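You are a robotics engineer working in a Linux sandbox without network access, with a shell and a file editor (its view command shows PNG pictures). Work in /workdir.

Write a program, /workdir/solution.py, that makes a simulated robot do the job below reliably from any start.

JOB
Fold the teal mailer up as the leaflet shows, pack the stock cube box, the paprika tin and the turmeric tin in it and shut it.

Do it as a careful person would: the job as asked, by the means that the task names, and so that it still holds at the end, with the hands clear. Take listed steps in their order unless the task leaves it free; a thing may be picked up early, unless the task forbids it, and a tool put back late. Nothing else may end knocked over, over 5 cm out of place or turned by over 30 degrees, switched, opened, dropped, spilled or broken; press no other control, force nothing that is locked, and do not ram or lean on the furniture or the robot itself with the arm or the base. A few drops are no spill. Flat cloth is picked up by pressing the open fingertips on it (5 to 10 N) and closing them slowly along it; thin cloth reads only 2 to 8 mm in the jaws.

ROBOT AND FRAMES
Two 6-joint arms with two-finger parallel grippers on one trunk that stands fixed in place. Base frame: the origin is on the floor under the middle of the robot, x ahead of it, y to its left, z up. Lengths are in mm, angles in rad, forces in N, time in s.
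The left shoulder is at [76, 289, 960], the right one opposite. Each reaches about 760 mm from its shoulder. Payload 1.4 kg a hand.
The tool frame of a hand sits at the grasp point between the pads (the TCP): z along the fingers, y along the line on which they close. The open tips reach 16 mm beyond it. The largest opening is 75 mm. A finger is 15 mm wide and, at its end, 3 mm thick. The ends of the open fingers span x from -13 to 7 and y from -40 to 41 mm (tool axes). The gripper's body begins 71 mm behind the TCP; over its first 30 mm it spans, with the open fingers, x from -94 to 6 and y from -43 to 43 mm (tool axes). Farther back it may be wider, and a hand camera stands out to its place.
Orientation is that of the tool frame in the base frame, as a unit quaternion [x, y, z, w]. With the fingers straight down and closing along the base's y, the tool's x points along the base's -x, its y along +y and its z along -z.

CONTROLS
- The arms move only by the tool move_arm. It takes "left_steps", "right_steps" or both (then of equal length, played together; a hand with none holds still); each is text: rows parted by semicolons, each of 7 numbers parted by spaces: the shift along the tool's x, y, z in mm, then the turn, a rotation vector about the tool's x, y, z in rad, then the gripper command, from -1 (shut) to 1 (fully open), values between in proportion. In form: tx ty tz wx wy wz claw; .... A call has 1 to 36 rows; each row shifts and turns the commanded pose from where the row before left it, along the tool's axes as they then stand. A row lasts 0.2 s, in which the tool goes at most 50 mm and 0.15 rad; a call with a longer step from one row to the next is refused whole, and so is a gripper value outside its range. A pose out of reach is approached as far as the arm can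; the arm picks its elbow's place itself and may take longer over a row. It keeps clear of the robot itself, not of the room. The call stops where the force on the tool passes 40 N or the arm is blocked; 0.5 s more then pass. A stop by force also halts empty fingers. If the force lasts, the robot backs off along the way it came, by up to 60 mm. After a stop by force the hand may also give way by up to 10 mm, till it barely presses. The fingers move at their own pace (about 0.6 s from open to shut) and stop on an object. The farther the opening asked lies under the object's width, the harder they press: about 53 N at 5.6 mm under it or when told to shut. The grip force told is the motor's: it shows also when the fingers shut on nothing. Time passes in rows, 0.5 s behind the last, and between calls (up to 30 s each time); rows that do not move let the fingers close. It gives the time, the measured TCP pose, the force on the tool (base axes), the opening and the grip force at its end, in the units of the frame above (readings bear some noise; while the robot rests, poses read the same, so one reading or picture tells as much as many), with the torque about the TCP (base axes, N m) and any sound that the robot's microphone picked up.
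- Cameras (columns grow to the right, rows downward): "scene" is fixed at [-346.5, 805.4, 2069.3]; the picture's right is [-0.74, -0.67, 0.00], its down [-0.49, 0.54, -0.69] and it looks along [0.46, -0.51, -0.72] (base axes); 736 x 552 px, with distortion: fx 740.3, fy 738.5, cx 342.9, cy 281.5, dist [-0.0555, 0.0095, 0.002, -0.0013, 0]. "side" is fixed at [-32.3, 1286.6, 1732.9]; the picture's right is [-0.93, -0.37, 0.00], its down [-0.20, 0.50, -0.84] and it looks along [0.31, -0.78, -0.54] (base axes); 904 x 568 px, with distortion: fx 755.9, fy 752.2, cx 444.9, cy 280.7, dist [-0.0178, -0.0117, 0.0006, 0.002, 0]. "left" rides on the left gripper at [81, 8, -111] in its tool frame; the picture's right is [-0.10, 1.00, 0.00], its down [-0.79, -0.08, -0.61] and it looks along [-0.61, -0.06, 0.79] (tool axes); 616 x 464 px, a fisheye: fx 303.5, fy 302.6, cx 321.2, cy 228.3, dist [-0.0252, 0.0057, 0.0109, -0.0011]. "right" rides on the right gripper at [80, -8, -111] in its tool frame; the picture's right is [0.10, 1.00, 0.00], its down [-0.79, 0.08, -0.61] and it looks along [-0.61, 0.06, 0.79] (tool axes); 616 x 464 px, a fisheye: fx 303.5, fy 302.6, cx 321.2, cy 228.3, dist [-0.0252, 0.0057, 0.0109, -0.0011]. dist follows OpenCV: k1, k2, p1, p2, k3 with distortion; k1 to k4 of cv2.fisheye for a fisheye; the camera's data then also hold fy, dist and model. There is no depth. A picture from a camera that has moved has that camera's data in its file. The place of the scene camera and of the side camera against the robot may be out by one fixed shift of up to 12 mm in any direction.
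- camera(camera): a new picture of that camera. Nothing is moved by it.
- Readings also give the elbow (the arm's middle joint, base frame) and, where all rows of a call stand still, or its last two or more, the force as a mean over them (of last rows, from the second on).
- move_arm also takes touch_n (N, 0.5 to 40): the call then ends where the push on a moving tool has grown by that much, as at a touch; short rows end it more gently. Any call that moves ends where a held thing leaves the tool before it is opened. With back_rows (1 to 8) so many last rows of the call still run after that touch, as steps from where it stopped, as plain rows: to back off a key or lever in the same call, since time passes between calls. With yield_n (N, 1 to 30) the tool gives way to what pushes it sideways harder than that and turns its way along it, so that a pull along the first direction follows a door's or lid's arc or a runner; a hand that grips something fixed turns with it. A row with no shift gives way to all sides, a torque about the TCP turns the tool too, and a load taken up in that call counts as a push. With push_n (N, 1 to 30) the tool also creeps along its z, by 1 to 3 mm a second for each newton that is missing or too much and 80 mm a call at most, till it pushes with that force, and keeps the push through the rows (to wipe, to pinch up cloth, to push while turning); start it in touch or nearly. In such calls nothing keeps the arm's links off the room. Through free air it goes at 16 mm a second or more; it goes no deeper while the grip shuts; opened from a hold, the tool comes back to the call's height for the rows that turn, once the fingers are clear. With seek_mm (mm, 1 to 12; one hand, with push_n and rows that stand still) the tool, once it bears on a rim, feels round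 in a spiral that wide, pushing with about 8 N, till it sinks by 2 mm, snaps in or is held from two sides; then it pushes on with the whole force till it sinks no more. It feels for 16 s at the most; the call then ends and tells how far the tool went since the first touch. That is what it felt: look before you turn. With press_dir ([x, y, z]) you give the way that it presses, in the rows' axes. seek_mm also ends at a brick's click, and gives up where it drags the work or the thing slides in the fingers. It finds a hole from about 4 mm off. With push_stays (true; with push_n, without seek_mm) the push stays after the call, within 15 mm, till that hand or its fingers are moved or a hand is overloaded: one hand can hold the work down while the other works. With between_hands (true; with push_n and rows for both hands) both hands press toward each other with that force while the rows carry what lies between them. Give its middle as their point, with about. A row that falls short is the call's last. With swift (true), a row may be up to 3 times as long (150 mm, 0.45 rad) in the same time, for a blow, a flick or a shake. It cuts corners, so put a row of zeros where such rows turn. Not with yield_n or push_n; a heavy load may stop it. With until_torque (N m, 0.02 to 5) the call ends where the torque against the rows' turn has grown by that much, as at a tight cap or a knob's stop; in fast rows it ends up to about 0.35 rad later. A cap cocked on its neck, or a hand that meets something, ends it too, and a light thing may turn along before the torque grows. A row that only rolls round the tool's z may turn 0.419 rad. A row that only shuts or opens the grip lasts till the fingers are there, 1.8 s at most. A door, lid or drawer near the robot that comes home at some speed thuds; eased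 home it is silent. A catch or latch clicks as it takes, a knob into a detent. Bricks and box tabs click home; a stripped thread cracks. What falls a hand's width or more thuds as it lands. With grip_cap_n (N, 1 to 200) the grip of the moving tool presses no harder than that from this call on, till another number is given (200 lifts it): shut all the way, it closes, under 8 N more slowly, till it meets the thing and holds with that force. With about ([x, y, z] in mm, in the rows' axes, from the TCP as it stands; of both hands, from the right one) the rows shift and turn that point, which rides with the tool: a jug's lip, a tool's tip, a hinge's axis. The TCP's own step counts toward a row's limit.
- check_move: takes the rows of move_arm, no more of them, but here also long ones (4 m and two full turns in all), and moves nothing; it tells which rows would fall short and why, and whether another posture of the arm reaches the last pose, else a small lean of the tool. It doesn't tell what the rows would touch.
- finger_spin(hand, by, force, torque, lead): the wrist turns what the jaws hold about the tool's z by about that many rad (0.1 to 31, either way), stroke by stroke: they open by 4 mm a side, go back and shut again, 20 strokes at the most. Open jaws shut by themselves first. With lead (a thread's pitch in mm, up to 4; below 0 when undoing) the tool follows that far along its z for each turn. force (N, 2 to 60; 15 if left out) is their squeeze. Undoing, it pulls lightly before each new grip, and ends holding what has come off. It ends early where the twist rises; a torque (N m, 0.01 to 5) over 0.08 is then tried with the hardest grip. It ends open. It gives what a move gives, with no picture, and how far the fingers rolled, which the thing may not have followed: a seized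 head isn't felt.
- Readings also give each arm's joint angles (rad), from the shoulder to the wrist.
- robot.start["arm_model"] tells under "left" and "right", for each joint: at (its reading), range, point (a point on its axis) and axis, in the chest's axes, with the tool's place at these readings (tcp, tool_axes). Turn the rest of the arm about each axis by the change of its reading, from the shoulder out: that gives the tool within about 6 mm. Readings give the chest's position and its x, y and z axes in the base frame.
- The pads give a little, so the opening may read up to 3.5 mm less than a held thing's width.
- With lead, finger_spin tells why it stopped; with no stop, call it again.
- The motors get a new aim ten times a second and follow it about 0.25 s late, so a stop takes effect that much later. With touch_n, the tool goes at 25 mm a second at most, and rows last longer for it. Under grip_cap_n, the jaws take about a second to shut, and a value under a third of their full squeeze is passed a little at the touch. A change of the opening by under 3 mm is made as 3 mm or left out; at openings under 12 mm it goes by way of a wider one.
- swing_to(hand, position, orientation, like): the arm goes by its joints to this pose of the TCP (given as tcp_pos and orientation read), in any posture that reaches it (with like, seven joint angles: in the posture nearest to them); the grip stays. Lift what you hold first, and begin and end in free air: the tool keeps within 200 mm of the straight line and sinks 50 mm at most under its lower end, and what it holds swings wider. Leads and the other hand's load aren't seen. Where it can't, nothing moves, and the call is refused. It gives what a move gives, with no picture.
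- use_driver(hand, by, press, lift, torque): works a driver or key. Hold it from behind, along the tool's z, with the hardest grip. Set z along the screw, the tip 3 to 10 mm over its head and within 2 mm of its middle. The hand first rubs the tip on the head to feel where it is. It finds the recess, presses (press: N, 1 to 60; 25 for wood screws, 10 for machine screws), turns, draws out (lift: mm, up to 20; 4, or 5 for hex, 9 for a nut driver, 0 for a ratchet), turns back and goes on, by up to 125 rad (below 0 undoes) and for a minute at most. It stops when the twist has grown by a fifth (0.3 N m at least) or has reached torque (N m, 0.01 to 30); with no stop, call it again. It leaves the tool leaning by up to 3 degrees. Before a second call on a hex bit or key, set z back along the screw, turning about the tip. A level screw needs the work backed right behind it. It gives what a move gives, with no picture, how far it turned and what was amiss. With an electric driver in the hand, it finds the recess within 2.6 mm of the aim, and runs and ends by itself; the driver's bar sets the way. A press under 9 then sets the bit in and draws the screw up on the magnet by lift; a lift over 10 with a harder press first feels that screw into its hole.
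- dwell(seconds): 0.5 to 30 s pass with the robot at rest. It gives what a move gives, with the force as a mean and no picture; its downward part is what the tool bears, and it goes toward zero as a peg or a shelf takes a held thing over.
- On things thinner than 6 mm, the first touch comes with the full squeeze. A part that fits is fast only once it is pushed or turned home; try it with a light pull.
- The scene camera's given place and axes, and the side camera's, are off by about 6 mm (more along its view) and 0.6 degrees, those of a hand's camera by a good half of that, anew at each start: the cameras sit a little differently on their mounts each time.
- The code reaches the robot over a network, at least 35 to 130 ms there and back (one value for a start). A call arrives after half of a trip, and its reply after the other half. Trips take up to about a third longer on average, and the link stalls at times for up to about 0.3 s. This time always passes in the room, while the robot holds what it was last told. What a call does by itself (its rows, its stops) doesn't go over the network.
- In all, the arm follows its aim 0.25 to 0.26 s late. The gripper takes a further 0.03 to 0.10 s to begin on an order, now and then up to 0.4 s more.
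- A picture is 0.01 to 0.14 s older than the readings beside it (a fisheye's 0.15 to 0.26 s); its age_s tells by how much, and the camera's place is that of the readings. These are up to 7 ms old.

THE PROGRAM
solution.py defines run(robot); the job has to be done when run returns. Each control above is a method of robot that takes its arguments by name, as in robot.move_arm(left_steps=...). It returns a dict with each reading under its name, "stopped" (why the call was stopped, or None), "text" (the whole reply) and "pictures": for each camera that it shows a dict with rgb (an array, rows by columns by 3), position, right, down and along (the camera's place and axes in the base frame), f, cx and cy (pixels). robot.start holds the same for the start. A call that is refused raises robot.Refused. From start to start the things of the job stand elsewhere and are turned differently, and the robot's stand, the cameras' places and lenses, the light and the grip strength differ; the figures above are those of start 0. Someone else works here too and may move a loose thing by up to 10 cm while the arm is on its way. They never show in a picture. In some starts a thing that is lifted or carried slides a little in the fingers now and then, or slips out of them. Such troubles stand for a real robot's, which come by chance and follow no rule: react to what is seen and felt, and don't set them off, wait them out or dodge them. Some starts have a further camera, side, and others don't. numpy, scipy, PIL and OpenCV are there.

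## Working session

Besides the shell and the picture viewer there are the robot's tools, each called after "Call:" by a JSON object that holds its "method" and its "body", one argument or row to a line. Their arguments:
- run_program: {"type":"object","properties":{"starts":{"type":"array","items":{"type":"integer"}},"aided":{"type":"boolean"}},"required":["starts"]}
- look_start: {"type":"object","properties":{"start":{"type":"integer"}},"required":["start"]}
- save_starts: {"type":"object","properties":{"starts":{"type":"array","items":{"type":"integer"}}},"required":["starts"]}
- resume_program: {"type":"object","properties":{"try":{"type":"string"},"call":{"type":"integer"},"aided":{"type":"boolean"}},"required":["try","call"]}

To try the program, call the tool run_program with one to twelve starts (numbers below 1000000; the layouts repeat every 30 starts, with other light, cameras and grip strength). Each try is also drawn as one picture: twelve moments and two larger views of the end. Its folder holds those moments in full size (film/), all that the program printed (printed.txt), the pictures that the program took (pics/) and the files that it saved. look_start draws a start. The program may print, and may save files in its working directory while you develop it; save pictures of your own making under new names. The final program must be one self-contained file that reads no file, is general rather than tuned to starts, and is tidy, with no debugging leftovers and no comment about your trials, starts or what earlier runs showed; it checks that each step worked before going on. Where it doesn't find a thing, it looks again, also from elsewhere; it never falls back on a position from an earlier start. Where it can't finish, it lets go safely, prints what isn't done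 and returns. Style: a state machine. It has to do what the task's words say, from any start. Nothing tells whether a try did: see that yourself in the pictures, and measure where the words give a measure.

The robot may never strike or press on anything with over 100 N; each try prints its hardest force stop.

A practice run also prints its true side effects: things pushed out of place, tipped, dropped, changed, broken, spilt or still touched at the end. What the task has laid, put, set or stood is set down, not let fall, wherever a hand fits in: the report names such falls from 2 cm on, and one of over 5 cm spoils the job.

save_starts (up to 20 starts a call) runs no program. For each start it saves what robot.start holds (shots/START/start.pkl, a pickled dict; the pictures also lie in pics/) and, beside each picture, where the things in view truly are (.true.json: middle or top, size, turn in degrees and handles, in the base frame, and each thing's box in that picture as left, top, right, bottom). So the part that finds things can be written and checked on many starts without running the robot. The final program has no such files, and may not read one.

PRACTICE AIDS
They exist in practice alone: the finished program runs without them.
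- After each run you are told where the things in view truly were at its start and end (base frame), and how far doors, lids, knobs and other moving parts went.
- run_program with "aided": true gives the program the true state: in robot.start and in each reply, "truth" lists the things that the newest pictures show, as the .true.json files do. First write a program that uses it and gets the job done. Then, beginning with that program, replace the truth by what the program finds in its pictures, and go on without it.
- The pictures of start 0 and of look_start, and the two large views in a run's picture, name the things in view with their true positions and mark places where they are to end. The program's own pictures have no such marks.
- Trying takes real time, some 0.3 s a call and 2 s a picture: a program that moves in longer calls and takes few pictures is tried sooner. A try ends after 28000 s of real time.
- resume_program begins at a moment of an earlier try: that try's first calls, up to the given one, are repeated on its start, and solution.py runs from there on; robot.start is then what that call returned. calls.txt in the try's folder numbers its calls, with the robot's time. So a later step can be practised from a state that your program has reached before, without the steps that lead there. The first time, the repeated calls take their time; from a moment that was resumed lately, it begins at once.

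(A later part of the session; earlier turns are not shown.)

```bash
cd /workdir; cat src/l_look.py src/m_job.py
```

```text
# ---------------------------------------------------------------- looking

def lookout(hand, target, heading, elevation, distance):
    """The step in which a hand's camera has a target in plain view above the fingertips."""
    camera = target - distance * rz(heading) @ vec(cosd(elevation), 0, -sind(elevation))
    return Step(pose(leaning(heading, 76 - elevation), camera) @ pose(p=-MOUNTS[hand][:3, 3]), width=75.0)


def share_in_view(camera, place):
    """How much of the flat blank's outline a hand's camera would see above the fingers."""
    x, y, z = carry(inverse(camera) @ frame_of(place), outline_points()[0]).T
    return np.mean((np.abs(np.arctan2(x, z)) < 0.9) & (np.abs(np.arctan2(y, z) + 0.2) < 0.55))


class Looker(Packer):
    """Finds the mailer and the goods, and keeps track of them."""

    def __init__(self, body):
        super().__init__(body)
        self.fixed = {name: None for name in ('scene', 'side') if name in body.robot.start['pictures']}
        self.last_seen = self.surveyed = None

    def view(self, camera):
        view = self.body.look(camera)
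        if self.fixed.get(camera) is not None:
            view.pose = self.fixed[camera]
        for hand, arm in self.body.arms.items():
            centres = carry(arm.stand(arm.errors), balls(arm.chain, (arm.q + arm.errors[:6])[None], np.array([arm.width]))[0])
            if hand != camera:
                view.hide(centres, RADII + 6)
            else:
                finger = np.vstack([FINGERTIP, FINGER_SKIN]) + (0, arm.width / 2, 0)
                for part in (finger, finger * (1, -1, 1), PALM * (1, 1.7, 1)):
                    view.hide_solid(carry(arm.now, part))
        if camera in self.fixed:
            view.hide_solid(block((0, TRUNK_FRONT), (-400, 400), (TRUNK_HIGH - 40, TRUNK_HIGH)))
        if self.taken_at is not None:
            view.hide(self.body['right'].now[None, :3, 3], [48])
        return view

    def park(self):
        for hand in SIDE if self.mailer else ():
            if self.body[hand].now[2, 3] < TABLE + 68:
                self.rest(hand)
        self.go({hand: [Step(pose(DOWN, (270, 400 * s, 950)), width=75.0)] for hand, s in SIDE.items()}, speed=200, by_joints=True)
        self.body.align()

    def locate_blank(self):
        """The blank's rough place from the fixed cameras, or else from the hands' cameras."""
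        views = [self.view(name) for name in self.fixed]
        place, share = find_blank(views)
        for hand, s in SIDE.items():
            if share < 1.12:
                self.go({hand: lookout(hand, vec(460, 100 * s, TABLE), -35 * s, 55, 450)}, speed=200, by_joints=True)
                views.append(self.view(hand))
                self.park()
                place, share = find_blank(views)
        if share < 0.8:
            raise Trouble('the flat mailer is nowhere to be seen')
        return place, views

    def study_blank(self, hand, place):
        """Pictures of the blank from many attitudes of a hand, each with the camera's pose over it. They also show the camera's mount."""
        arm, s, rng, middle = self.body[hand], SIDE[hand], np.random.default_rng(1), vec(*place[:2], TABLE)
        near = middle + (arm.chain.shoulder - middle) * LEVEL * max(0, 1 - 560 / np.linalg.norm((middle - arm.chain.shoulder) * LEVEL))
        poses = [lookout(hand, middle + 60 * UP, heading * s, 55, 400).T for heading in (-60, -35)]
        poses += [pose(leaning(rng.uniform(-70, 70) + 10 - 20 * s, rng.uniform(-15, 40)) @ rx(rng.uniform(-25, 25)),
                       near + rng.uniform((-60, -120, 70), (90, 120, 130))) for _ in range(400)]
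        poses = [T for T in poses if share_in_view(T @ arm.mount, place) > 0.4]
        poses = [T for T in poses if leeway(arm.joints_for(T)) > 0.12][:10]
        shots, mounts = [], []
        while poses:
            T = poses.pop(np.argmin([np.abs(arm.joints_for(T) - arm.q).max() for T in poses]))
            self.go({hand: [T, T]}, speed=200, spin=0.7, by_joints=True)
            view = self.view(hand)
            seen = find_blank([view], place[2] + np.arange(-9, 10, 3))[0]
            camera, weight, count = camera_over_blank(view, inverse(frame_of(seen)) @ view.pose)
            shots += [(view, camera, weight)] * (count > 60)
            mounts.append(find_mount(view, MOUNTS[hand]))
        mounts = [mount for mount in mounts if mount is not None]
        if len(shots) < 6 or not mounts:
            raise Trouble(f'the {hand} camera sees too little of the mailer')
        arm.mount = MOUNTS[hand] @ nudge(np.median(mounts, 0))
        self.park()
        return shots

    def survey(self):
        """The flat blank is the ruler by which both arms and all cameras are set right."""
        self.park()
        place, _ = self.locate_blank()
        shots = self.study_blank('left', place) + self.study_blank('right', place)
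        after, views = self.locate_blank()
        if np.linalg.norm(after - place) > 9:
            raise Moved('the mailer has moved')
        place = calibrate(self.body, shots, place)
        self.note(f'calibrated {place}')
        for view in views[:len(self.fixed)]:
            camera, _, count = camera_over_blank(view, inverse(frame_of(find_blank([view], [place[2]])[0])) @ view.pose)
            if count > 120:
                self.fixed[view.name] = frame_of(place) @ camera
        self.mailer = self.last_seen = self.surveyed = Mailer(place)
        if self.room.board is None:
            self.room.edge, self.room.far = find_table_edge(self.view('scene'), place), max(self.mailer.cloud[:, 0].max() + 10, 650)
            self.note(f'edge {self.room.edge}')
            self.search_goods(GOODS)
            self.room.board = BOARD.at(pose(self.goods[BOX].T[:3, :3], self.goods['paprika tin'].T[:3, 3] - 16 * UP))

    def support(self, spot):
        """The height of what lies under a point of the map."""
        point = vec(*spot, TABLE + 6)
        return TABLE + (3 if self.mailer.holds(point) else 12 if not self.room.board or self.room.board.gap(point) < 0 else 0)

    def trusted(self):
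        return [self.view(name) for name, camera in self.fixed.items() if camera is not None]

    def whereabouts(self, name):
        """Where on the map a thing can be: near its way to the mailer, or, if it was never seen, in reach and near the other goods."""
        allowed = (np.linalg.norm(MAP - self.body['right'].chain.shoulder[:2], axis=2) < 760) & (MAP[..., 0] > self.room.edge - 60)
        spots = {key: thing.T[:2, 3] for key, thing in self.goods.items()}
        ends = [spots[name], self.mailer.place[:2]] if name in spots else list(spots.values())
        if len(ends) == 2:
            allowed &= np.min([np.linalg.norm(MAP - spot, axis=2) for spot in np.linspace(*ends, 12)], 0) < 160
        return allowed

    def track_good(self, name, views):
        """Find a thing where it was, or else where it can be. Tells whether it was seen."""
        share, T = fit_good(views, name, self.goods[name].T[:3, 3]) if name in self.goods else (0, None)
        if share < 0.5:
            T = find_good(views, name, self.whereabouts(name), self.support)
        if T is not None:
            self.goods[name] = GOODS[name].at(T)
        return T is not None

    def search_goods(self, names):
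        """Look for things with the right hand's camera from one place after another till all are found."""
        names, shoulder = list(names), self.body['right'].chain.shoulder
        targets = [self.goods[name].T[:3, 3] for name in names if name in self.goods][:1]
        for target in targets + [vec(x, y, TABLE) for x, y in ((480, -200), (420, 40), (420, -380), (600, -60))]:
            steps = [lookout('right', target, heading_of(target - shoulder), elevation, 360) for elevation in (58, 50, 42)]
            step = next((step for step in steps if leeway(self.body['right'].joints_for(step.T)) > 0.02), None)
            if names and step:
                try:
                    self.make_room('right', [step])
                    self.travel('right', step.T, step.width)
                except Blocked:
                    continue
                views = [self.view('right')] + self.trusted()
                names = [name for name in names if not self.track_good(name, views)]
        for name in names:
            if name not in self.goods or not self.packed(name):
                raise Trouble(f'the {name} is nowhere to be seen')

    def sight_good(self, name):
        if not self.track_good(name, [self.view('right')]):
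            raise Moved(f'the {name} is not under the hand')
        return self.goods[name].T

    def inspect(self):
        """Look at the mailer with both hands from its front corners, and at the goods."""
        m, self.room.in_hand = self.mailer, None
        target = m.spot('floor', 25, 0, 25 + 55 * sind(m.angles['back']) * cosd(m.angles['lid']))

        def build(p):
            return [(m, {hand: lookout(hand, target, 0.5 * m.place[2] - s * p[hand], p['elevation'], p['distance'])
                         for hand, s in SIDE.items()})]
        free = {'left': (48, 10), 'right': (48, 10), 'elevation': (54, 4), 'distance': (400, 30)}
        self.arrive(build(self.room.best(build, free)[2])[0][1])
        self.body.align()
        views = [self.view(hand) for hand in SIDE] + self.trusted()
        self.perceive(views)
        return [name for name in GOODS if not self.track_good(name, views)]

    def judge(self, views):
        """The mailer as the pictures show it. It is looked for as it should be after the last step, and as it was before."""
        known = {name: self.mailer.angles[name] for hand in self.latched for name in NAMES if re.match(f'{hand} (top|inner|.*ear)', name)}
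        known.update({f'{hand} {part}': 0.0 for hand in self.unrolled for part in ('top', 'inner')})
        fit = recognised(views, [self.mailer.bent(known), self.mailer.bent({**self.last_seen.angles, **known})], known)
        self.note(f'judged {fit.share():.2f}')
        if fit.share() < 0.35:
            raise Trouble('the mailer is not to be made out')
        return mailer_of(fit.state)

    def perceive(self, views):
        """Take in the mailer as it is seen. What lies in it has moved with it."""
        self.mailer = self.judge(views)
        motion = self.mailer.frame @ inverse(self.last_seen.frame)
        self.goods.update({name: thing.at(motion @ thing.T) for name, thing in self.goods.items() if self.last_seen.holds(thing.T[:3, 3])})
        self.latched = {hand for hand in self.latched if self.mailer.angles[f'{hand} outer'] > 70}
        self.last_seen = self.mailer

    def confirm(self):
        self.compare([self.view(hand) for hand in SIDE] + self.trusted()[:1])

    def compare(self, views):
        fit = Fit(views, self.mailer, NAMES)
        fit.polish((10, 6, 4, 3))
        self.note(f'confirmed {fit.share():.2f} {(fit.state - fit.expected)[:3]}')
        if fit.share() < 0.25 or np.linalg.norm((fit.state - fit.expected)[:3] * (1, 1, 1.5)) > 6:
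            raise Moved('the mailer has moved')


# ---------------------------------------------------------------- the job

MOST_TRIES, MOST_MISHAPS = 5, 20


class State(Enum):
    SURVEY, INSPECT, WORK, SHIFT, RECOVER, GIVE_UP, END = range(7)


class Job(Looker):
    """A state machine: look, do the leaflet's first step that is not done yet, and look again."""

    def __init__(self, robot):
        super().__init__(Body(robot))
        self.tries, self.shifts, self.mishaps = Counter(), Counter(), 0
        self.step, self.action = 'find the mailer and the goods', None
        self.better_place = self.trouble = None
        self.troubles = (Trouble, robot.Refused, ValueError, QhullError, cv2.error)

    def leaflet(self):
        """The steps that are still to do, in their order."""
        a = self.mailer.angles

        def short(name, step, angle):
            return a[name] < angle - 3 * self.tries[step]
        if all(angle < 45 for name, angle in a.items() if 'ear' in name):
            if a['back'] < 12 and a['left wing'] < 10:
                yield 'lift the left wing', self.pinch_wing
            if a['back'] < 44:
                yield 'raise the back wall', self.raise_back
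            if short('back', 'set the back wall', 90 if a['front'] < 45 else 79):
                yield 'set the back wall', self.press_back
            if a['front'] < 16:
                yield 'crease the front wall', partial(self.kink, 'front', 65)
            if short('front', 'set the front wall', 87):
                yield 'set the front wall', self.press_front
        for hand, end in product(SIDE, ('back', 'front')):
            if hand not in self.latched and a[f'{hand} outer'] < 45 and short(f'{hand} {end} ear', f'turn the {hand} {end} ear in', 76):
                yield f'turn the {hand} {end} ear in', partial(self.turn_ear, hand, end)
        for hand in ('right', 'left'):
            if hand not in self.latched:
                if a[f'{hand} wing'] > 8:
                    yield f'flatten the {hand} wing', partial(self.twist, [hand], f'{hand} wing', -22)
                if a[f'{hand} outer'] < 6:
                    yield f'crease the {hand} side', partial(self.kink, f'{hand} outer', 27)
                yield f'roll the {hand} side in', partial(self.roll_side, hand)
        if not self.tries['tuck the flap in']:
            if a['flap'] < 50:
                yield 'fold the flap', partial(self.twist, list(SIDE), 'flap', 118, -30)
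            for hand in ('right', 'left'):
                if short(f'{hand} wing', f'fold the {hand} wing', 94):
                    yield f'fold the {hand} wing', partial(self.crimp_wing, hand)
            for name in sorted(GOODS, key=lambda name: np.linalg.norm(self.goods[name].T[:3, 3] - self.body['right'].chain.shoulder)):
                if not self.packed(name):
                    yield f'pack the {name}', partial(self.pack, name)
        if a['lid'] < 64:
            yield 'tuck the flap in', self.tuck
        if a['lid'] < 86:
            yield 'press the lid shut', self.press_lid

    def on_survey(self):
        self.survey()
        return State.INSPECT

    def on_inspect(self):
        unseen = self.inspect()
        for name in unseen:
            if self.step == f'pack the {name}':
                self.search_goods([name])
        self.step, self.action = next(self.leaflet(), (None, None))
        if self.step is None:
            print('Done: the mailer is folded, packed and shut.')
            return State.END
        return State.WORK if self.tries[self.step] < MOST_TRIES else State.GIVE_UP

    def on_work(self):
        self.may_move = self.shifts[self.step] < 2 + self.tries[self.step]
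        if self.tries[self.step]:
            print(f'Once more: {self.step}.')
        self.tries[self.step] += 1
        try:
            self.action()
        except Misplaced as misplaced:
            self.tries[self.step] -= 1
            self.better_place = misplaced.args[0]
            return State.SHIFT
        return State.INSPECT

    def on_shift(self):
        self.shifts[self.step] += 1
        self.shift_to(self.better_place)
        flat = max(self.mailer.angles.values()) < 5
        return State.SURVEY if flat and np.linalg.norm((self.mailer.place - self.surveyed.place)[:2]) > 90 else State.INSPECT

    def on_recover(self):
        if self.mailer is not None:
            self.put_back()
            self.back_off('other arm' in str(self.trouble))
        return State.INSPECT if self.room.board else State.SURVEY

    def on_give_up(self):
        for letting_go in (self.on_recover, self.park):
            with suppress(*self.troubles):
                letting_go()
        steps = [step for step, _ in self.leaflet()] if self.room.board else [self.step, 'fold, pack and shut the mailer']
        print(f'Not done: {"; ".join(steps)}.')
        return State.END

    def run(self, state=State.SURVEY):
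        while state is not State.END:
            try:
                state = getattr(self, 'on_' + state.name.lower())()
            except self.troubles as trouble:
                self.note(f'TROUBLE {trouble}')
                print(f'Trouble ({self.step}): {str(trouble)[:100]}.')
                self.trouble, self.mishaps = trouble, self.mishaps + 1
                state = State.RECOVER if self.mishaps < MOST_MISHAPS else State.GIVE_UP
```

```bash
cd /workdir; cat /tmp/g7.py; echo ------; cat /tmp/g4.py; echo ------; cat /tmp/g6.py; echo -----; cat src/b_cam.py
```

```text
exec(open('/workdir/vis.py').read());exec(open('/workdir/off.py').read())
import json,os
src=open('/workdir/src/i_goods.py').read()
exec(src[src.index('def fit_good'):].replace('def fit_good','def fit_free').replace('(20, 20, 0.5, 40)','(20, 20, 20, 40)'))
ch=Chain(-1)
for run,name,ns in (('219','turmeric tin',(754,756,768,770,782,784)),('219','paprika tin',(729,731)),('216','turmeric tin',(765,767,769)),('216','paprika tin',(792,794,796,809,811,813,815)),('227','turmeric tin',(737,757)),('227','paprika tin',(781,783)),('213',BOX,(862,864,877,879)),('216',BOX,(855,857))):
    for n in ns:
        f=f'runs/103_start{run}/pics/{n}_right.png';J=json.load(open(f[:-3]+'json'));v=View({**J,'rgb':cv2.imread(f)[...,::-1]})
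        T=v.pose@inverse(MOUNTS['right']);q=ch.solve(T);g=carry(T,PADS)-(0,0,40)
        s,G=max((fit_free([v],name,g+d) for d in((0,0,0),(12,0,0),(12,0,10))),key=lambda t:t[0]);s,G=fit_free([v],name,G[:3,3])
        print(run,n,name[:4],'tcp',T[:3,3],'lean',round(np.degrees(np.arccos(-T[2,2])),1),'q',np.round(q,2).tolist(),f'{s:.2f} tin',G[:3,3],'rel',G[:3,3]-g)
------
exec(open('/workdir/vis.py').read())
cv2.setNumThreads(1);DBG=[]
k=int(sys.argv[1])
for run in sorted(glob.glob('/workdir/runs/10[12]_start*'))[k::2]:
    fs=[f for f in sorted(glob.glob(run+'/rec_*.pkl'))]
    fs=fs[:1]+fs[8:9]+fs[-7:-1]
    out={n:[] for n in GOODS};false={n:[] for n in GOODS}
    for i,f in enumerate(fs):
        d=load(f)
        if d['kind']!='inspect' or d['true'].angles['lid']>30: continue
        for name in GOODS:
            if name not in d['T']: continue
            c=carry(d['gauge'],vec(*d['T'][name]['centre']))
            s,T=fit_good(d['views'],name,c+(2,-2,0));out[name].append(f'{100*s:.0f}'+(f'!{np.linalg.norm(T[:3,3]-c):.0f}' if np.linalg.norm((T[:3,3]-c)[:2])>5 else ''))
            if i%2==0:
                allowed=(np.linalg.norm(MAP-(76,-289),axis=2)<760)&(np.linalg.norm(MAP-c[:2],axis=2)>70)
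                tint = without_print(np.max([view.overhead(view.tints[name], TABLE + 26) for view in d['views']], 0), 7)
                score=(cv2.blur(tint, (9, 9)) - 0.7 * cv2.blur(tint, (27, 27))) * allowed;best=(0,None)
                for _ in range(3):
                    if score.max()<.15: break
                    spot=MAP.reshape(-1,2)[score.argmax()];s,T=fit_good(d['views'],name,vec(*spot,750))
                    if s>best[0] and np.linalg.norm((T[:3,3]-c)[:2])>30: best=(s,T[:2,3])
                    score=score*(np.linalg.norm(MAP-spot,axis=2)>40)
                if best[0]>.35: false[name].append(f'{100*best[0]:.0f}@{np.int32(best[1])}')
    print(run[-12:],' | '.join(n[:4]+' '+' '.join(out[n])+(' FALSE '+' '.join(false[n]) if false[n] else '') for n in GOODS),flush=True)
------
exec(open('/workdir/vis.py').read());exec(open('/workdir/off.py').read())
import json,os
rows=[]
for run in sys.argv[1:]:
    P=sorted(glob.glob(f'runs/{run}/pics/*.png'));num=lambda f:int(os.path.basename(f).split('_')[0])
    cams=[int(l.split()[0]) for l in open(f'runs/{run}/calls.txt') if 'camera' in l]
    pics=[f for f in sorted(P,key=num) if num(f)>0];ims=[]
    for c,f in zip(cams[::-1],pics[::-1]):
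        if c<500: break
        if 'right' not in f or c-1 in cams or c+1 in cams: continue
        im=cv2.resize(cv2.imread(f)[40:340,140:500,::-1],(192,160),interpolation=cv2.INTER_AREA).copy();cv2.putText(im,f'{run[-3:]} {c} {num(f)}',(4,152),0,0.5,(255,0,0),1);ims.append(im)
    ims=ims[::-1];rows+=[ims[i:i+10] for i in range(0,len(ims),10)]
save(rows)
-----


# ---------------------------------------------------------------- cameras

MOUNTS = {'left': nudge(vec(80.4, 7.8, -111.1, -0.497, -0.547, 1.601)),
          'right': nudge(vec(80.3, -8.0, -111.0, -0.534, -0.484, 1.415))}
CELL = 4.0
MAP = np.dstack(np.meshgrid(np.arange(80, 900, CELL), np.arange(-640, 680, CELL), indexing='ij'))


class View:
    """A picture with its lens and the pose of its camera."""

    def __init__(self, picture):
        self.rgb = np.asarray(picture['rgb'])
        self.focal = vec(picture['f'], picture.get('fy', picture['f']))
        self.centre = vec(picture['cx'], picture['cy'])
        self.dist = np.r_[picture.get('dist', []), np.zeros(5)][:5]
        self.fisheye = picture.get('model') == 'fisheye'
        u, _, vt = np.linalg.svd(np.array([picture[k] for k in ('right', 'down', 'along')], float).T)
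        self.pose = pose(u @ vt, picture['position'])
        self.size = self.rgb.shape[1::-1]
        red, green, blue = self.rgb.astype(np.float32).transpose(2, 0, 1)
        self.light = (red + green + blue) / 3
        self.teal = (np.minimum(green, 1.15 * blue) - red) / (self.light + 10)
        self.tints = {name: np.clip((excess / (self.light + 10) - low) / (high - low), 0, 1) for name, excess, low, high in (
            ('stock cube box', green - np.maximum(red, blue), 0.04, 0.38), ('paprika tin', red - np.maximum(green, blue), 0.32, 0.95),
            ('turmeric tin', np.minimum(np.minimum(red, green) - blue, 1.5 * (green - 0.6 * blue) - 0.4 * red), 0.38, 0.7))}
        self.hidden = cv2.dilate(np.float32((self.light < 45) & (self.teal < 0.15) & (sum(self.tints.values()) < 0.3)), None)

    @cached_property
    def features(self):
        """For each pixel how teal and how bright it is, and whether nothing hides it."""
        return cv2.GaussianBlur(np.dstack([self.teal, np.log(self.light + 10), 1 - self.hidden]), None, 0.7)

    @cached_property
    def votes(self):
        """At half size: 1 where the picture is teal, -1 where it is not, and 0 where it is hidden."""
        return cv2.pyrDown(np.clip(10 * self.teal - 2.2, -1, 1) * (1 - self.hidden))

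    def lens(self, X):
        """Pixels of points given in the camera's own axes."""
        d = self.dist
        if self.fisheye:
            r = np.hypot(X[..., 0], X[..., 1]) + 1e-9
            angle = np.minimum(np.arctan2(r, X[..., 2]), 1.9)
            s = angle * angle
            flat = X[..., :2] * (angle * (1 + s * (d[0] + s * (d[1] + s * (d[2] + s * d[3])))) / r)[..., None]
        else:
            depth = np.maximum(X[..., 2], 1.0)
            a, b = X[..., 0] / depth, X[..., 1] / depth
            s = np.minimum(a * a + b * b, 2.0)
            k = 1 + s * (d[0] + s * (d[1] + s * d[4]))
            flat = np.stack([a * k + 2 * d[2] * a * b + d[3] * (s + 2 * a * a),
                             b * k + 2 * d[3] * a * b + d[2] * (s + 2 * b * b)], -1)
        return flat * self.focal + self.centre

    def project(self, points, camera=None):
        camera = self.pose if camera is None else camera
        return self.lens((np.asarray(points, float) - camera[:3, 3]) @ camera[:3, :3])

    def hide(self, centres, radii):
        """Mark what some balls cover."""
        local = carry(inverse(self.pose), centres)
        for point, (x, y), radius in zip(local, self.lens(local), radii):
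            if point[2] > 0:
                size = self.focal[0] * np.arcsin(min(1.0, radius / np.linalg.norm(point)))
                cv2.circle(self.hidden, (round(x), round(y)), round(size), 1.0, -1)

    def hide_solid(self, corners):
        outline = cv2.convexHull(np.int32(self.project(corners)))
        cv2.polylines(cv2.fillConvexPoly(self.hidden, outline, 1.0), [outline], True, 1.0, 9)

    def overhead(self, image, height):
        """An image of this view laid out on the map of the table, as if everything lay at one height."""
        pixels = self.project(np.dstack([MAP, np.full(MAP.shape[:2], height)])).astype(np.float32)
        return cv2.remap(image, pixels, None, cv2.INTER_LINEAR)


def sample(image, pixels, outside=0.0):
    return map_coordinates(image, [pixels[..., 1], pixels[..., 0]], order=1, cval=outside)


def across(view, points, along, camera):
    """Pixels of points on edges, and the edges' unit normals in the picture."""
    pixels = view.project(points, camera)
    tangent = view.project(points + along, camera) - pixels
    normal = np.c_[-tangent[:, 1], tangent[:, 0]]
    return pixels, normal / (np.linalg.norm(normal, axis=1, keepdims=True) + 1e-9)


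def find_steps(image, pixels, normals, reach):
    """Along each normal the strongest rise of the image: offset, height, and the values either side."""
    offsets = np.arange(-reach - 1.5, reach + 1.6, 0.25)
    line = sample(image, pixels[:, None] + offsets[None, :, None] * normals[:, None])
    rise = line[:, 12:] - line[:, :-12]
    best = rise.argmax(1)
    rows = np.arange(len(best))
    window = line[rows[:, None], best[:, None] + np.arange(13)]
    height = rise[rows, best] * (best > 0) * (best < rise.shape[1] - 1)
    share = np.clip((window - window[:, :1]) / np.maximum(height, 1e-6)[:, None], 0, 1)
    where = offsets[best] + 0.25 * (12.5 - share.sum(1))
    return where, height, window[:, 0], window[:, -1]


FINGER_EDGES = (((-6.2, 37.5, 14.6), (-32.1, 37.5, -21.4), 14, -1),
                ((3.9, 37.5, 14.6), (-3.8, 37.5, 14.6), 5, -1),
                ((5.6, 41.3, 13.0), (5.6, 44.4, -4.4), 14, 1),
                ((5.6, 38.2, 14.6), (5.6, 39.5, 14.6), 3, 0))


def find_mount(view, nominal):
    """How a hand camera sits on its tool, from the outline of the open fingertips."""
    points, along, outward = [], [], []
    for side in (-1, 1):
        for a, b, count, facing in FINGER_EDGES:
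            a, b = vec(*a) * (1, side, 1), vec(*b) * (1, side, 1)
            points += list(a + np.linspace(0.05, 0.95, count)[:, None] * (b - a))
            along += [unit(b - a)] * count
            outward += [facing * side] * count
    points, along, outward = np.array(points), np.array(along), np.array(outward)
    x, green = np.zeros(6), view.rgb[..., 1].astype(np.float32)
    for reach in (14, 7, 3, 2):
        pixels, normals = across(view, points, along, nominal @ nudge(x))
        normals *= np.where(outward != 0, np.sign(normals[:, 0] * outward), -np.sign(normals[:, 1]))[:, None]
        where, height, dark, _ = find_steps(np.log(green + 30), pixels, normals, reach)
        if reach < 4:
            where = find_steps(green, pixels, normals, reach)[0]
        good = (height > 0.25) & (dark < np.log(140))
        seen = pixels + where[:, None] * normals

        def misfit(x):
            off = ((view.project(points, nominal @ nudge(x)) - seen) * normals).sum(1)
            return np.r_[off * good / 0.4, x[:3] / 3, x[3:] / 0.005]
        x = least_squares(misfit, x, loss='soft_l1').x
    return x if good.mean() > 0.6 else None
```

```bash
cd /workdir; cat src/[a-y]_*.py > lib.py; cat vis.py | head -60; cat runs/103_start219/printed.txt; python3 /tmp/g7.py
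```

```text
exec(open('/workdir/lib.py').read());exec(open('/workdir/src/z_dev.py').read())
import glob,time
def unpack(d):
    rgb=cv2.imdecode(d['png'],1)
    v=View(dict(rgb=rgb,f=d['focal'][0],fy=d['focal'][1],cx=d['centre'][0],cy=d['centre'][1],dist=d['dist'],model='fisheye' if d['fisheye'] else '',right=d['pose'][:3,0],down=d['pose'][:3,1],along=d['pose'][:3,2],position=d['pose'][:3,3]))
    v.name=d['name'];v.hidden=np.float32(cv2.imdecode(d['hidden'],0));return v
def load(f):
    d=pickle.load(open(f,'rb'));d['views']=[unpack(v) for v in d['views']];d['true']=Mailer(*d['true']);d['guess']=Mailer(*d['guess']);return d
def crop(v,m,size=(480,400),lines=(),img=None,pad=30):
    P=v.project(m.cloud);lo=np.maximum(P.min(0)-pad,0);hi=np.minimum(P.max(0)+pad,v.size);c=(lo+hi)/2;S=min(np.array(size)/np.maximum(hi-lo,50))
    A=np.array([[S,0,size[0]/2-S*c[0]],[0,S,size[1]/2-S*c[1]]]);im=cv2.warpAffine(v.rgb if img is None else img,A,size,flags=cv2.INTER_CUBIC)
    for pts,col in lines:
        for p in pts@A[:,:2].T+A[:,2]:
            if np.isfinite(p).all() and np.abs(p).max()<5000: cv2.circle(im,(int(p[0]*16),int(p[1]*16)),12,col,-1,cv2.LINE_AA,4)
    return im
def save(rows,out='/tmp/v.png'):
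    W=max(sum(i.shape[1] for i in r) for r in rows)
    cv2.imwrite(out,np.vstack([np.pad(np.hstack(r),((0,0),(0,W-sum(i.shape[1] for i in r)),(0,0))) for r in rows])[...,::-1])
Trouble (pack the paprika tin): the paprika tin is not under the hand.
Once more: pack the paprika tin.
Trouble (pack the turmeric tin): the turmeric tin has moved.
Once more: pack the turmeric tin.
Trouble (pack the turmeric tin): the turmeric tin has moved.
Once more: pack the turmeric tin.
Trouble (pack the turmeric tin): the turmeric tin has moved.
Once more: pack the turmeric tin.
Trouble (pack the turmeric tin): the turmeric tin has moved.
Once more: pack the turmeric tin.
Trouble (pack the turmeric tin): the turmeric tin has moved.
Not done: pack the turmeric tin; tuck the flap in; press the lid shut.
219 754 turm tcp [ 712.5 -127.2  838.6] lean 51.7 q [0.26, 1.18, 0.78, 0.28, 1.57, -0.02] 0.82 tin [ 716.1 -134.4  781.9] rel [ -4.2  -9.3 -14.1]
219 756 turm tcp [ 718.8 -131.   831. ] lean 50.8 q [0.25, 1.25, 0.66, 0.34, 1.56, -0.03] 0.47 tin [ 720.1 -133.7  793.2] rel [-6.5 -4.9  4.9]
219 768 turm tcp [ 709.2 -127.5  836.1] lean 50.6 q [0.26, 1.18, 0.78, 0.3, 1.55, -0.05] 0.98 tin [ 720.2 -133.3  780.6] rel [  3.2  -8.2 -12.7]
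219 770 turm tcp [ 722.9 -131.   837.5] lean 51.2 q [0.25, 1.28, 0.59, 0.38, 1.54, -0.06] 0.45 tin [ 723.6 -132.8  797.7] rel [-7.1 -4.2  2.8]
219 782 turm tcp [ 710.1 -129.5  834.5] lean 50.9 q [0.25, 1.18, 0.79, 0.28, 1.54, -0.06] 0.86 tin [ 719.1 -133.3  780.4] rel [  1.3  -6.3 -11.4]
219 784 turm tcp [ 721.5 -131.5  834. ] lean 51.0 q [0.24, 1.27, 0.62, 0.37, 1.52, -0.07] 0.45 tin [ 721.  -134.9  796.5] rel [-8.1 -6.   5.2]
219 729 papr tcp [ 525.  -155.6  828.4] lean 37.6 q [0.3, 0.57, 1.81, 0.1, 1.57, -0.03] 0.96 tin [ 535.2 -160.8  775.5] rel [ 3.4 -7.4 -8.4]
219 731 papr tcp [ 537.2 -162.6  829.4] lean 37.9 q [0.28, 0.6, 1.76, 0.12, 1.56, -0.05] 0.93 tin [ 541.5 -162.4  770.9] rel [ -2.7  -2.  -14.1]
216 765 turm tcp [ 426.  -330.4  807. ] lean 31.4 q [-0.07, 0.31, 2.28, 0.01, 1.61, 0.03] 0.83 tin [ 444.8 -331.2  755.9] rel [12.2  0.1 -5.9]
216 767 turm tcp [ 430.7 -330.6  807.6] lean 31.4 q [-0.07, 0.32, 2.26, 0.02, 1.61, 0.03] 0.83 tin [ 444.  -330.7  757. ] rel [ 6.6  0.8 -5.4]
216 769 turm tcp [ 433.  -326.7  809.8] lean 31.5 q [-0.06, 0.32, 2.25, 0.02, 1.61, 0.04] 0.88 tin [ 444.3 -328.8  757.3] rel [ 4.6 -1.3 -7.3]
216 792 papr tcp [ 480.4 -340.1  796.7] lean 36.8 q [-0.11, 0.46, 2.15, -0.11, 1.52, -0.06] 0.90 tin [ 499.5 -332.   756. ] rel [12.   8.3  4. ]
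216 794 papr tcp [ 488.5 -331.3  797.1] lean 37.1 q [-0.08, 0.48, 2.12, -0.1, 1.54, -0.05] 0.90 tin [ 499.  -330.1  756.4] rel [3.3 1.3 3.9]
216 796 papr tcp [ 487.2 -327.2  798.8] lean 37.1 q [-0.07, 0.47, 2.13, -0.1, 1.54, -0.04] 0.92 tin [ 499.2 -330.4  757. ] rel [ 4.8 -3.   2.7]
216 809 papr tcp [ 480.9 -331.3  807.3] lean 38.1 q [-0.06, 0.42, 2.16, -0.11, 1.61, 0.04] 0.93 tin [ 499.5 -334.3  756.5] rel [11.3 -2.1 -6.3]
216 811 papr tcp [ 484.9 -332.5  807. ] lean 38.3 q [-0.06, 0.44, 2.15, -0.11, 1.61, 0.03] 0.94 tin [ 499.5 -333.3  756.7] rel [ 7.4  0.2 -5.8]
216 813 papr tcp [ 491.6 -331.4  811.2] lean 38.7 q [-0.06, 0.44, 2.12, -0.1, 1.61, 0.04] 0.93 tin [ 499.4 -331.5  756.6] rel [  0.5   0.8 -10.2]
216 815 papr tcp [ 488.8 -325.8  810.8] lean 38.7 q [-0.05, 0.43, 2.14, -0.1, 1.62, 0.05] 0.93 tin [ 499.5 -331.4  757.4] rel [ 3.4 -4.7 -9.1]
227 737 turm tcp [ 514.1 -367.3  813.4] lean 31.8 q [-0.15, 0.57, 1.85, 0.18, 1.55, -0.05] 0.94 tin [ 527.4 -369.2  753.9] rel [  6.6  -1.2 -14.2]
227 757 turm tcp [ 514.2 -366.9  808.9] lean 32.2 q [-0.15, 0.57, 1.86, 0.15, 1.54, -0.06] 0.97 tin [ 527.5 -368.5  753.4] rel [  6.5  -0.9 -10.3]
227 781 papr tcp [ 579.1 -319.   816. ] lean 32.0 q [-0.04, 0.76, 1.5, 0.33, 1.55, -0.06] 0.94 tin [ 597.9 -320.   752.6] rel [ 12.1  -1.  -18.2]
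227 783 papr tcp [ 588.4 -321.   816. ] lean 32.1 q [-0.04, 0.79, 1.44, 0.35, 1.55, -0.06] 0.95 tin [ 597.1 -320.2  753.2] rel [  2.    0.8 -17.5]
213 862 stoc tcp [ 626.9 -160.7  818.6] lean 46.2 q [0.2, 0.86, 1.43, 0.06, 1.42, -0.06] 0.62 tin [ 636.8 -153.2  760.5] rel [  2.6   4.6 -14.7]
213 864 stoc tcp [ 630.5 -161.5  816.8] lean 46.1 q [0.2, 0.87, 1.41, 0.07, 1.43, -0.04] 0.62 tin [ 636.7 -152.6  760.6] rel [ -1.1   6.2 -12.8]
213 877 stoc tcp [ 630.6 -164.3  814.7] lean 46.5 q [0.19, 0.87, 1.42, 0.05, 1.42, -0.06] 0.62 tin [ 636.5 -153.6  760.8] rel [ -1.4   7.9 -10.5]
213 879 stoc tcp [ 631.8 -157.9  811.6] lean 46.3 q [0.21, 0.89, 1.41, 0.05, 1.43, -0.04] 0.53 tin [ 632.7 -152.7  761.9] rel [-6.4  2.4 -6.3]
216 855 stoc tcp [ 564.  -310.4  808.8] lean 44.4 q [-0.07, 0.64, 1.86, -0.11, 1.36, -0.22] 0.94 tin [ 579.9 -309.   758.4] rel [ 8.4 -0.4 -6.8]
216 857 stoc tcp [ 567.1 -310.4  807.4] lean 44.4 q [-0.07, 0.65, 1.85, -0.1, 1.36, -0.22] 0.88 tin [ 579.9 -308.5  758.3] rel [ 5.3  0.  -5.5]
```

```bash
cd /workdir; cat src/g_hands.py
```

```text
# ---------------------------------------------------------------- working with the hands

UP = vec(0, 0, 1)
LEVEL = vec(1, 1, 0)
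HOLDING = 14.0
GRIP = 25.0
HOME, HOME_SPREAD = vec(420, 60, 0), vec(50, 120, 18)
EASY, UNEASY, WORTH_MOVING, TIGHTEST = 5.0, 7.0, 3.5, -7.0


class Misplaced(Exception):
    """The mailer lies badly for a step. The argument is a better place."""


class Cramped(Trouble):
    """No plan for a step keeps clear of everything."""


class Moved(Trouble):
    """Something is no longer where it was seen."""


def unease(place):
    return np.sum(strangeness((place - HOME) / HOME_SPREAD) ** 2)


def attitude(mailer, heading, back, left):
    """A hand that points down, is turned by a heading and then leans to the mailer's back and left."""
    return mailer.frame[:3, :3] @ turn(np.radians([-left, back, 0])) @ rz(heading) @ DOWN


def touching(R, point, towards, width=0.0, finger=0):
    """The pose in which the shut tips, or the tip of one finger (+1 or -1), bear on a point from a direction."""
    corners = FINGERTIP + (0, width / 2, 0)
    corners = (corners * (1, finger, 1) if finger else np.vstack([corners, corners * (1, -1, 1)])) @ R.T
    middle = corners.mean(0)
    return pose(R, point - middle - towards * ((corners - middle) @ towards).max())


def beneath(T, mailer, name):
    """The pose of a shut hand, lowered away from a panel till the panel's edge just lies on the fingers."""
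    points = carry(mailer.fold(name), COVERS[name] - (0, 0, 1.5))
    for _ in range(12):
        gap = gap_to_points(T, 0.0, points, 0.0)
        if gap > -0.3:
            break
        T = shifted(T, 1.1 * gap * mailer.inward(name))
    return T


def edgewise(lean, facing):
    """A hand that points along a panel's -u, turned in the panel's plane, with a finger on either face."""
    return rz(lean) @ np.array([[0, 0, -1], [-facing, 0, 0], [0, facing, 0]])


def astride(mailer, name, r, along, lean, tilt, facing, gap, push=(0, 0, 0)):
    """The step that has one fingertip on a folding panel, r from its crease, and the other a gap behind its parent."""
    parent, hinge, _ = PANELS[name]
    F, point = mailer.fold(parent) @ hinge, carry(mailer.fold(name) @ hinge, (r, along, -1.5))
    R = F[:3, :3] @ ry(lean) @ edgewise(0, facing) @ ry(-tilt)
    width = np.clip(((point - F[:3, 3]) @ F[:3, 2] + 1.5 + gap) / cosd(lean), 0, 75)
    return Step(touching(R, point, mailer.inward(name), width, facing), push, width, facing * width / 2)


def lowest(T, width):
    """The height of the lowest corner of the fingertips."""
    corners = FINGERTIP + (0, width / 2, 0)
    return carry(T, np.vstack([corners, corners * (1, -1, 1)]))[:, 2].min()


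def shifted(T, by):
    return pose(p=by) @ T


def about(T, axis, degrees):
    """The turn about an axis through the origin of a pose."""
    return pose(turn(np.radians(degrees) * axis), T[:3, 3]) @ pose(p=-T[:3, 3])


def drawn_back(T, mm):
    return T @ pose(p=(0, 0, -mm))


def holder(hand, heading, back, out, spread=(35, 15, 15)):
    """Free values for the attitude of a hand that holds something down."""
    s = SIDE[hand]
    return dict(zip(('hold heading', 'hold back', 'hold left'), zip((s * heading, back, s * out), spread)))


def holding(m, p, u, v, w=3.0):
    """Steps that bring the shut tips down on a spot: above it, just over it, and pressing."""
    T = touching(attitude(m, p['hold heading'], p['hold back'], p['hold left']), m.spot('floor', u, v, w), -UP)
    return [Step(shifted(drawn_back(T, 50), 8 * UP), width=0.0), Step(shifted(T, 4 * UP), width=0.0, speed=70),
            Step(T, -HOLDING * UP, width=0.0, speed=25)]


def on_floor(m, p, v):
    return holding(m, p, np.clip(p['hold u'], -42, 42), np.clip(v, -76, 76))


def by_flap(hand, facing, p, mailers):
    """Steps of a hand that takes the flap: clear of it, holding it in each pose of the mailer, and clear again."""
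    grip = pose(edgewise(SIDE[hand] * p['grip lean'], facing), (261, SIDE[hand] * np.clip(p['grip v'], -64, 64), 1.5))
    poses = [m.fold('flap') @ grip for m in mailers]
    return [Step(T, width=width) for T, width in zip([drawn_back(poses[0], 55), *poses, drawn_back(poses[-1], 55)],
                                                     [56.0, 56.0] + [0.0] * (len(poses) - 2) + [56.0, 56.0])]


BOW = {'bow x': (0, 30), 'bow y': (0, 30)}


def stops_to(m, goal, p, count, lift=0.0):
    """The mailer on its way to a goal, which may bow round what is in between."""
    bow = vec(p['bow x'], p['bow y'], 0)
    return [m.moved(m.place + t * (goal - m.place) + 4 * t * (1 - t) * bow, lift) for t in np.linspace(0, 1, count)]


class Script:
    """The path of a working hand by phases, each a list of (mailer, step), and the steps of the hand that holds.
    A snag names the first and last bearing steps at which something may catch, and the shift that gets it past."""

    def __init__(self, hand, hold, inward, bearing, outward, finish=(), brace=0.4, snag=None):
        self.hand, self.hold, self.finish, self.brace, self.snag = hand, hold, finish, brace, snag
        self.inward, self.bearing, self.outward = inward, bearing, outward

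    def __iter__(self):
        path = [*self.inward, *self.bearing, *self.finish, *self.outward]
        for k, (m, step) in enumerate(path):
            yield m, {self.hand: step, **({OTHER[self.hand]: self.hold[2 * (0 < k < len(path) - 1)]} if self.hold else {})}


class Hands:
    """Planned moves of the two hands round the mailer."""

    def __init__(self, body):
        self.body, self.room, self.mailer = body, Room(body), None
        self.go, self.may_move = body.move, True

    def travel(self, hand, goal, width):
        vias = self.room.route(hand, goal, width, self.mailer)
        self.go({hand: [Step(T, width=width) for T in vias + vias[-1:]]}, speed=170, spin=0.6, by_joints=True, grip_cap_n=GRIP)

    def rest(self, hand):
        s = SIDE[hand]
        place = vec(290, s * max(s * self.mailer.place[1] + 270, 230), 950)
        self.travel(hand, pose(rz(-45 * s) @ ry(-5) @ DOWN, place), 0.0)

    def in_way(self, hand, steps):
        """How near the other arm stands to where these steps take a hand."""
        return gap_between(self.room.ordered(hand, steps), self.room.standing(OTHER[hand])[1]).min()

    def arrive(self, goals):
        """Take hands to their steps, first the one whose place is free."""
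        order = sorted(goals, key=lambda hand: -min(self.in_way(hand, [goals[hand]]), 40))
        if self.in_way(order[0], [goals[order[0]]]) < 14:
            self.rest(OTHER[order[0]])
        for hand in order:
            try:
                self.travel(hand, goals[hand].T, goals[hand].width)
            except Blocked:
                self.rest(OTHER[hand])
                self.travel(hand, goals[hand].T, goals[hand].width)
                if hand != order[0]:
                    self.travel(order[0], goals[order[0]].T, goals[order[0]].width)

    def make_room(self, hand, steps):
        if self.in_way(hand, steps) < 60:
            self.rest(OTHER[hand])

    def clearance(self, hand):
        """How far a hand is from the mailer and the table, up to 25 mm."""
        arm = self.body[hand]
        return gap_to_points(arm.now, arm.width, np.vstack([self.mailer.cloud, arm.now[:3, 3] * LEVEL + TABLE * UP]), 0.0)

    def attempt(self, hand, paths, **options):
        """Take a hand along the first of some paths that the robot lets it go."""
        for path in paths:
            with suppress(Trouble):
                return self.go({hand: path}, **options)

    def part(self):
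        """Take the arms away from each other: a free hand steps aside, one at the card tips about its fingertips."""
        for hand in sorted(SIDE, key=self.clearance, reverse=True):
            arm, s, wrist = self.body[hand], SIDE[hand], (-44, 0, -166)
            if self.clearance(hand) > 22:
                asides = (0, 38 * s, 10), (0, 20 * s, 35), (-30, 25 * s, 0), (30, 25 * s, 0)
                self.attempt(hand, [shifted(arm.now, by) for by in asides], speed=240)
            else:
                axis = unit(np.cross(-arm.now[:3, 2], carry(arm.now, wrist) - carry(self.body[OTHER[hand]].now, wrist)))
                tipped = about(arm.now @ pose(p=TIP), axis, 7) @ arm.now
                self.attempt(hand, [Step(tipped, width=min(75.0, arm.width + 8) * (arm.width > 1.2))], spin=0.7)

    def back_off(self, crowded):
        """Let go of whatever card the fingers hold, and draw both hands back along their fingers."""
        order = sorted(SIDE, key=lambda hand: self.body[hand].width < 1.2)
        for arm in self.body.arms.values():
            arm.rebase(arm.sent)
        with suppress(Trouble):
            self.go({hand: [shifted(arm.meant, 4 * UP)] * 2 for hand, arm in self.body.arms.items()})
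        if crowded or gap_between(*(self.room.standing(hand)[0] for hand in SIDE)) < 12:
            self.part()
        for hand in order:
            T, width = self.body[hand].now, min(75.0, self.body[hand].width + 20) * (self.body[hand].width > 1.2)
            if self.clearance(hand) < 22:
                self.attempt(hand, [[Step(T, width=width)] * 3 + [Step(shifted(drawn_back(T, out), up * UP))]
                                    for out, up in ((70, 15), (45, 5), (0, 45), (20, 0))], speed=60)

    def plan(self, ways, movable=True, mailer=None):
        """The best of several ways, each a builder of moments with its free values. It may call for a better place."""
        m, placing = mailer or self.mailer, dict(zip(('x', 'y', 'yaw'), zip(HOME, HOME_SPREAD)))

        def solved(way, first, tries=1):
            build, free = way

            def made(p):
                return build(m.moved([p[key] for key in placing]) if 'x' in p else m, p)
            values, slack = ({**free, **placing}, 0) if 'x' in first else (free, 12 * movable)
            cost, margin, p = self.room.best(made, values, first, tries, slack)
            return cost, margin, p, made(p), way

        def search(firsts):
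            found = []
            for first, way in product(firsts, ways):
                found.append(solved(way, first))
                if found[-1][0] < EASY:
                    return found[-1]
            return min((solved(way, p, 3) for _, _, p, _, way in sorted(found, key=itemgetter(0))[:2]), key=itemgetter(0))
        cost, margin, p, moments, _ = search([{}])
        self.moments = list(moments)  #dev
        self.note(f'plan {cost:.1f} m{margin:.1f} ' + ' '.join(f'{v:.0f}' for v in p.values()))
        cost += unease(m.place)
        if movable and self.may_move and cost > UNEASY:
            there = search([dict(zip(placing, self.roomy_place(m, yaw))) for yaw in (0, -22, 22)])
            self.note(f'plan there {there[0]:.1f} m{there[1]:.1f} ' + ' '.join(f'{v:.0f}' for v in there[2].values()))
            if 1.2 * there[0] + WORTH_MOVING < cost:
                raise Misplaced(vec(*(there[2][key] for key in placing)))
        if margin < TIGHTEST:
            raise Cramped('there is no room for the hands')
        return moments

    def roomy_place(self, m, yaw):
        """The handiest place at which the mailer would lie well with some yaw."""
        places = [vec(x, y, yaw) for x in range(340, 540, 20) for y in range(60, 280, 20)]
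        return min(places, key=lambda place: unease(place) + max(0, 10 - self.room.berth(m.moved(place))))

    def confirm(self):
        """Make sure that the mailer still lies where the hands have come for it."""
        raise NotImplementedError

    def take(self, hand, T):
        self.go({hand: [Step(T), *[Step(T, width=w) for w in (40, 25, 12, 0, 0, 0)]]}, speed=70)
        self.holds_card(hand)

    def holds_card(self, hand):
        self.note(f'took w{self.body[hand].width:.1f}')
        if not 1.0 < self.body[hand].width < 6:
            raise Trouble('the fingers did not shut on the card')

    def release(self, hand, at, above):
        self.go({hand: [Step(at), Step(at), *[Step(at, width=w) for w in (15, 40, 56, 56)], Step(above, speed=90)]}, speed=30, spin=0.2)

    def carry_to(self, goal):
        """Take the mailer by its flap to another place."""
        m = self.mailer

        def way(hand, facing, lean):
            def build(m, p):
                m = m.bent({}, ('flap',))
                stops = [m, *stops_to(m, goal, p, 5, 8), m.moved(goal)]
                return [(stop, {hand: step}) for stop, step in zip(stops[:1] + stops + stops[-1:], by_flap(hand, facing, p, stops))]
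            return build, {'grip lean': (lean, 25), 'grip v': (0.55 * lean, 20), **BOW}
        hands = sorted(SIDE, key=lambda hand: -SIDE[hand] * (m.place[1] + goal[1]))
        moments = self.plan_move([way(hand, facing * SIDE[hand], lean) for lean, facing, hand in product((25, 75), (1, -1), hands)])
        hand, steps = next(iter(moments[0][1])), [step for _, steps in moments for step in steps.values()]
        self.make_room(hand, steps)
        self.arrive({hand: steps[0]})
        self.confirm()
        self.take(hand, steps[1].T)
        self.go({hand: steps[2:-2]}, speed=60, spin=0.25)
        self.note('carried')
        self.mailer = Mailer(moments[-1][0].place, m.angles)
        self.release(hand, steps[-2].T, steps[-1].T)

    def plan_move(self, ways):
        """A move of the mailer on which it nowhere lies much worse than it does now."""
        moments = self.plan(ways, False)
        margins = self.room.margins(moments)
        if margins[:, :-1].min() < -3 or margins[:, -1].min() < min(0, margins[0, -1]) - 7:
            raise Cramped('the mailer cannot be moved there')
        return moments

    def fold(self, script, finish, grip=GRIP):
        """One hand holds the mailer; the other goes in, bears on the card, dwells and comes out."""
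        hand, other, down = script.hand, OTHER[script.hand], script.hold
        inward, bearing, outward = script.inward, script.bearing, script.outward
        self.arrive({other: down[0], hand: inward[0][1]})
        self.confirm()
        self.go({other: down[1:]})
        table = self.enter(hand, [step for _, step in inward[1:]], grip)
        slid, reached = self.bear(hand, [step.changed(table) for _, step in inward[-1:] + bearing], down[2], script.brace, script.snag)
        down = [step.changed(slid) for step in down]
        if reached < len(bearing) - 1.5:
            outward = [(m, Step(step.T, width=step.width)) for m, step in (inward[:1] + bearing)[int(reached)::-1]]
        elif callable(finish):
            slid = finish(hand, down[2]) - bearing[-1][1].tip()
        else:
            self.body.dwell(finish)
        self.note('held')
        self.go({hand: [step.changed(slid) for _, step in outward], other: down[2]}, speed=70)
        self.go({other: down[1::-1]})
        self.mailer = Mailer(outward[-1][0].place + slid * LEVEL, outward[-1][0].angles)

    def fold_alone(self, script, seconds):
        """One hand goes in, bears on the card, dwells and comes out; the mailer's own footing takes the load."""
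        hand = script.hand
        self.make_room(hand, [steps[hand] for _, steps in script])
        self.arrive({hand: script.inward[0][1]})
        self.confirm()
        self.go({hand: [step for _, step in script.inward[1:]]}, speed=60)
        self.bear(hand, [step for _, step in script.inward[-1:] + script.bearing])
        self.body.dwell(seconds)
        self.note('held')
        self.go({hand: [step for _, step in script.outward]}, speed=60)
        self.mailer = Mailer(self.mailer.place, script.outward[-1][0].angles)

    def bear(self, hand, steps, hold=None, brace=0.0, snag=None):
        """Follow steps against the card's spring, pushing harder where the hand lags. Gives how far the mailer slid and the hand got."""
        arm, holder, last = self.body[hand], self.body[OTHER[hand]], len(steps) - 1
        pin, slid, extra, done, way, weight = hold and hold.tip(holder.now), np.zeros(3), np.zeros(3), 0.0, np.zeros(3), 0.0
        turns, dodges, caught = last + 6, 2, range(last + 1)[snag[0]:snag[1] + 1] if snag else ()
        while turns:
            turns, aim = turns - 1, min(done + 1, last)
            k = min(int(aim - 1e-6), last - 1)
            stride = steps[k + 1].tip() - steps[k].tip()
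            length = max(np.linalg.norm(stride), 1.0)
            extra, way = turn(np.cross(way, stride / length)) @ extra, stride / length
            step = steps[k].towards(steps[k + 1], aim - k).changed(slid, extra)
            weight = np.clip(weight + 0.6 * (holder.force[2] - HOLDING - 1), -5, 8)
            counter = capped(-brace * step.push[:3] * LEVEL - 0.15 * slid, 9 * brace) + weight * UP
            self.go({hand: step, OTHER[hand]: hold.changed(force=counter)} if hold else {hand: step}, speed=60)
            moved = (hold.tip(holder.now) - pin) * LEVEL if hold else slid
            lag, slid = step.tip() - step.tip(arm.now) + moved - slid, moved
            self.note(f'{aim:.1f} lag{np.round(self.mailer.frame[:3, :3].T @ lag)} P{np.round(self.mailer.frame[:3, :3].T @ step.push[:3])} H{holder.force[2]:.0f} s{np.linalg.norm(slid):.0f}' + (f' w{arm.width:.0f}/{step.width:.0f}' if 0 < step.width < 75 else ''))
            done = aim - np.clip((lag @ way - 4) / length, 0, 0.8)
            extra = capped(0.85 * extra + 0.13 * lag, 7.0)
            if aim == last and lag @ way < 3:
                break
            if caught and dodges and caught[2] < aim <= caught[-1] + 1 and lag[2] < -9.5:
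                back = steps[int(done):caught[0] - 1:-1]
                steps = [step.changed(snag[2] * (k in caught)) for k, step in enumerate(steps)]
                self.go({hand: [step.changed(slid) for step in back + [steps[caught[0]]]], OTHER[hand]: hold}, speed=60)
                self.note('dodged')
                turns, dodges, done, extra = turns + 6, dodges - 1, caught[0], np.zeros(3)
        return slid, done

    def enter(self, hand, steps, grip):
        """Go in. A step that dips under the table's top feels its height; the steps after it skim over that."""
        arm, table, trim = self.body[hand], None, 0.0

        def lowered(step, by):
            self.go({hand: step.changed(-by * UP)}, speed=50, grip_cap_n=grip)
            return lowest(arm.now, step.width) - TABLE
        for step in steps:
            depth = TABLE - lowest(step.T, step.width)
            height = lowered(step, -trim - (table or 0.0))
            if table is not None:  #dev
                self.note(f'enter h{height - table:.1f}/{-depth:.1f} table {table:.1f} off{np.round(self.mailer.frame[:3, :3].T @ (step.tip(arm.now) - step.tip()))} F{arm.force[2]:.0f}')
            if depth > 1:
                for more in (4, 8, 12, 16):
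                    table, height = height, lowered(step, more)
                    self.note(f'felt {table:.1f} {height:.1f}')
                    if height > table - 1.5:
                        break
            elif table is not None:
                trim = np.clip(trim - 0.7 * (height - table + depth), -7, 4)
        astray = np.linalg.norm(steps[-1].tip(arm.now) - steps[-1].tip(arm.meant))
        self.note(f'entered {astray:.1f}')
        if astray > 12:
            raise Trouble(f'the {hand} hand has run into the card')
        if steps[0].width > 0 == steps[-1].width:
            self.go({hand: [Step(arm.meant, width=0.0)] * 2})
            self.holds_card(hand)
        return (table or 0.0) * UP
  #dev
    def note(self, tag):  #dev
        pass  #dev
```

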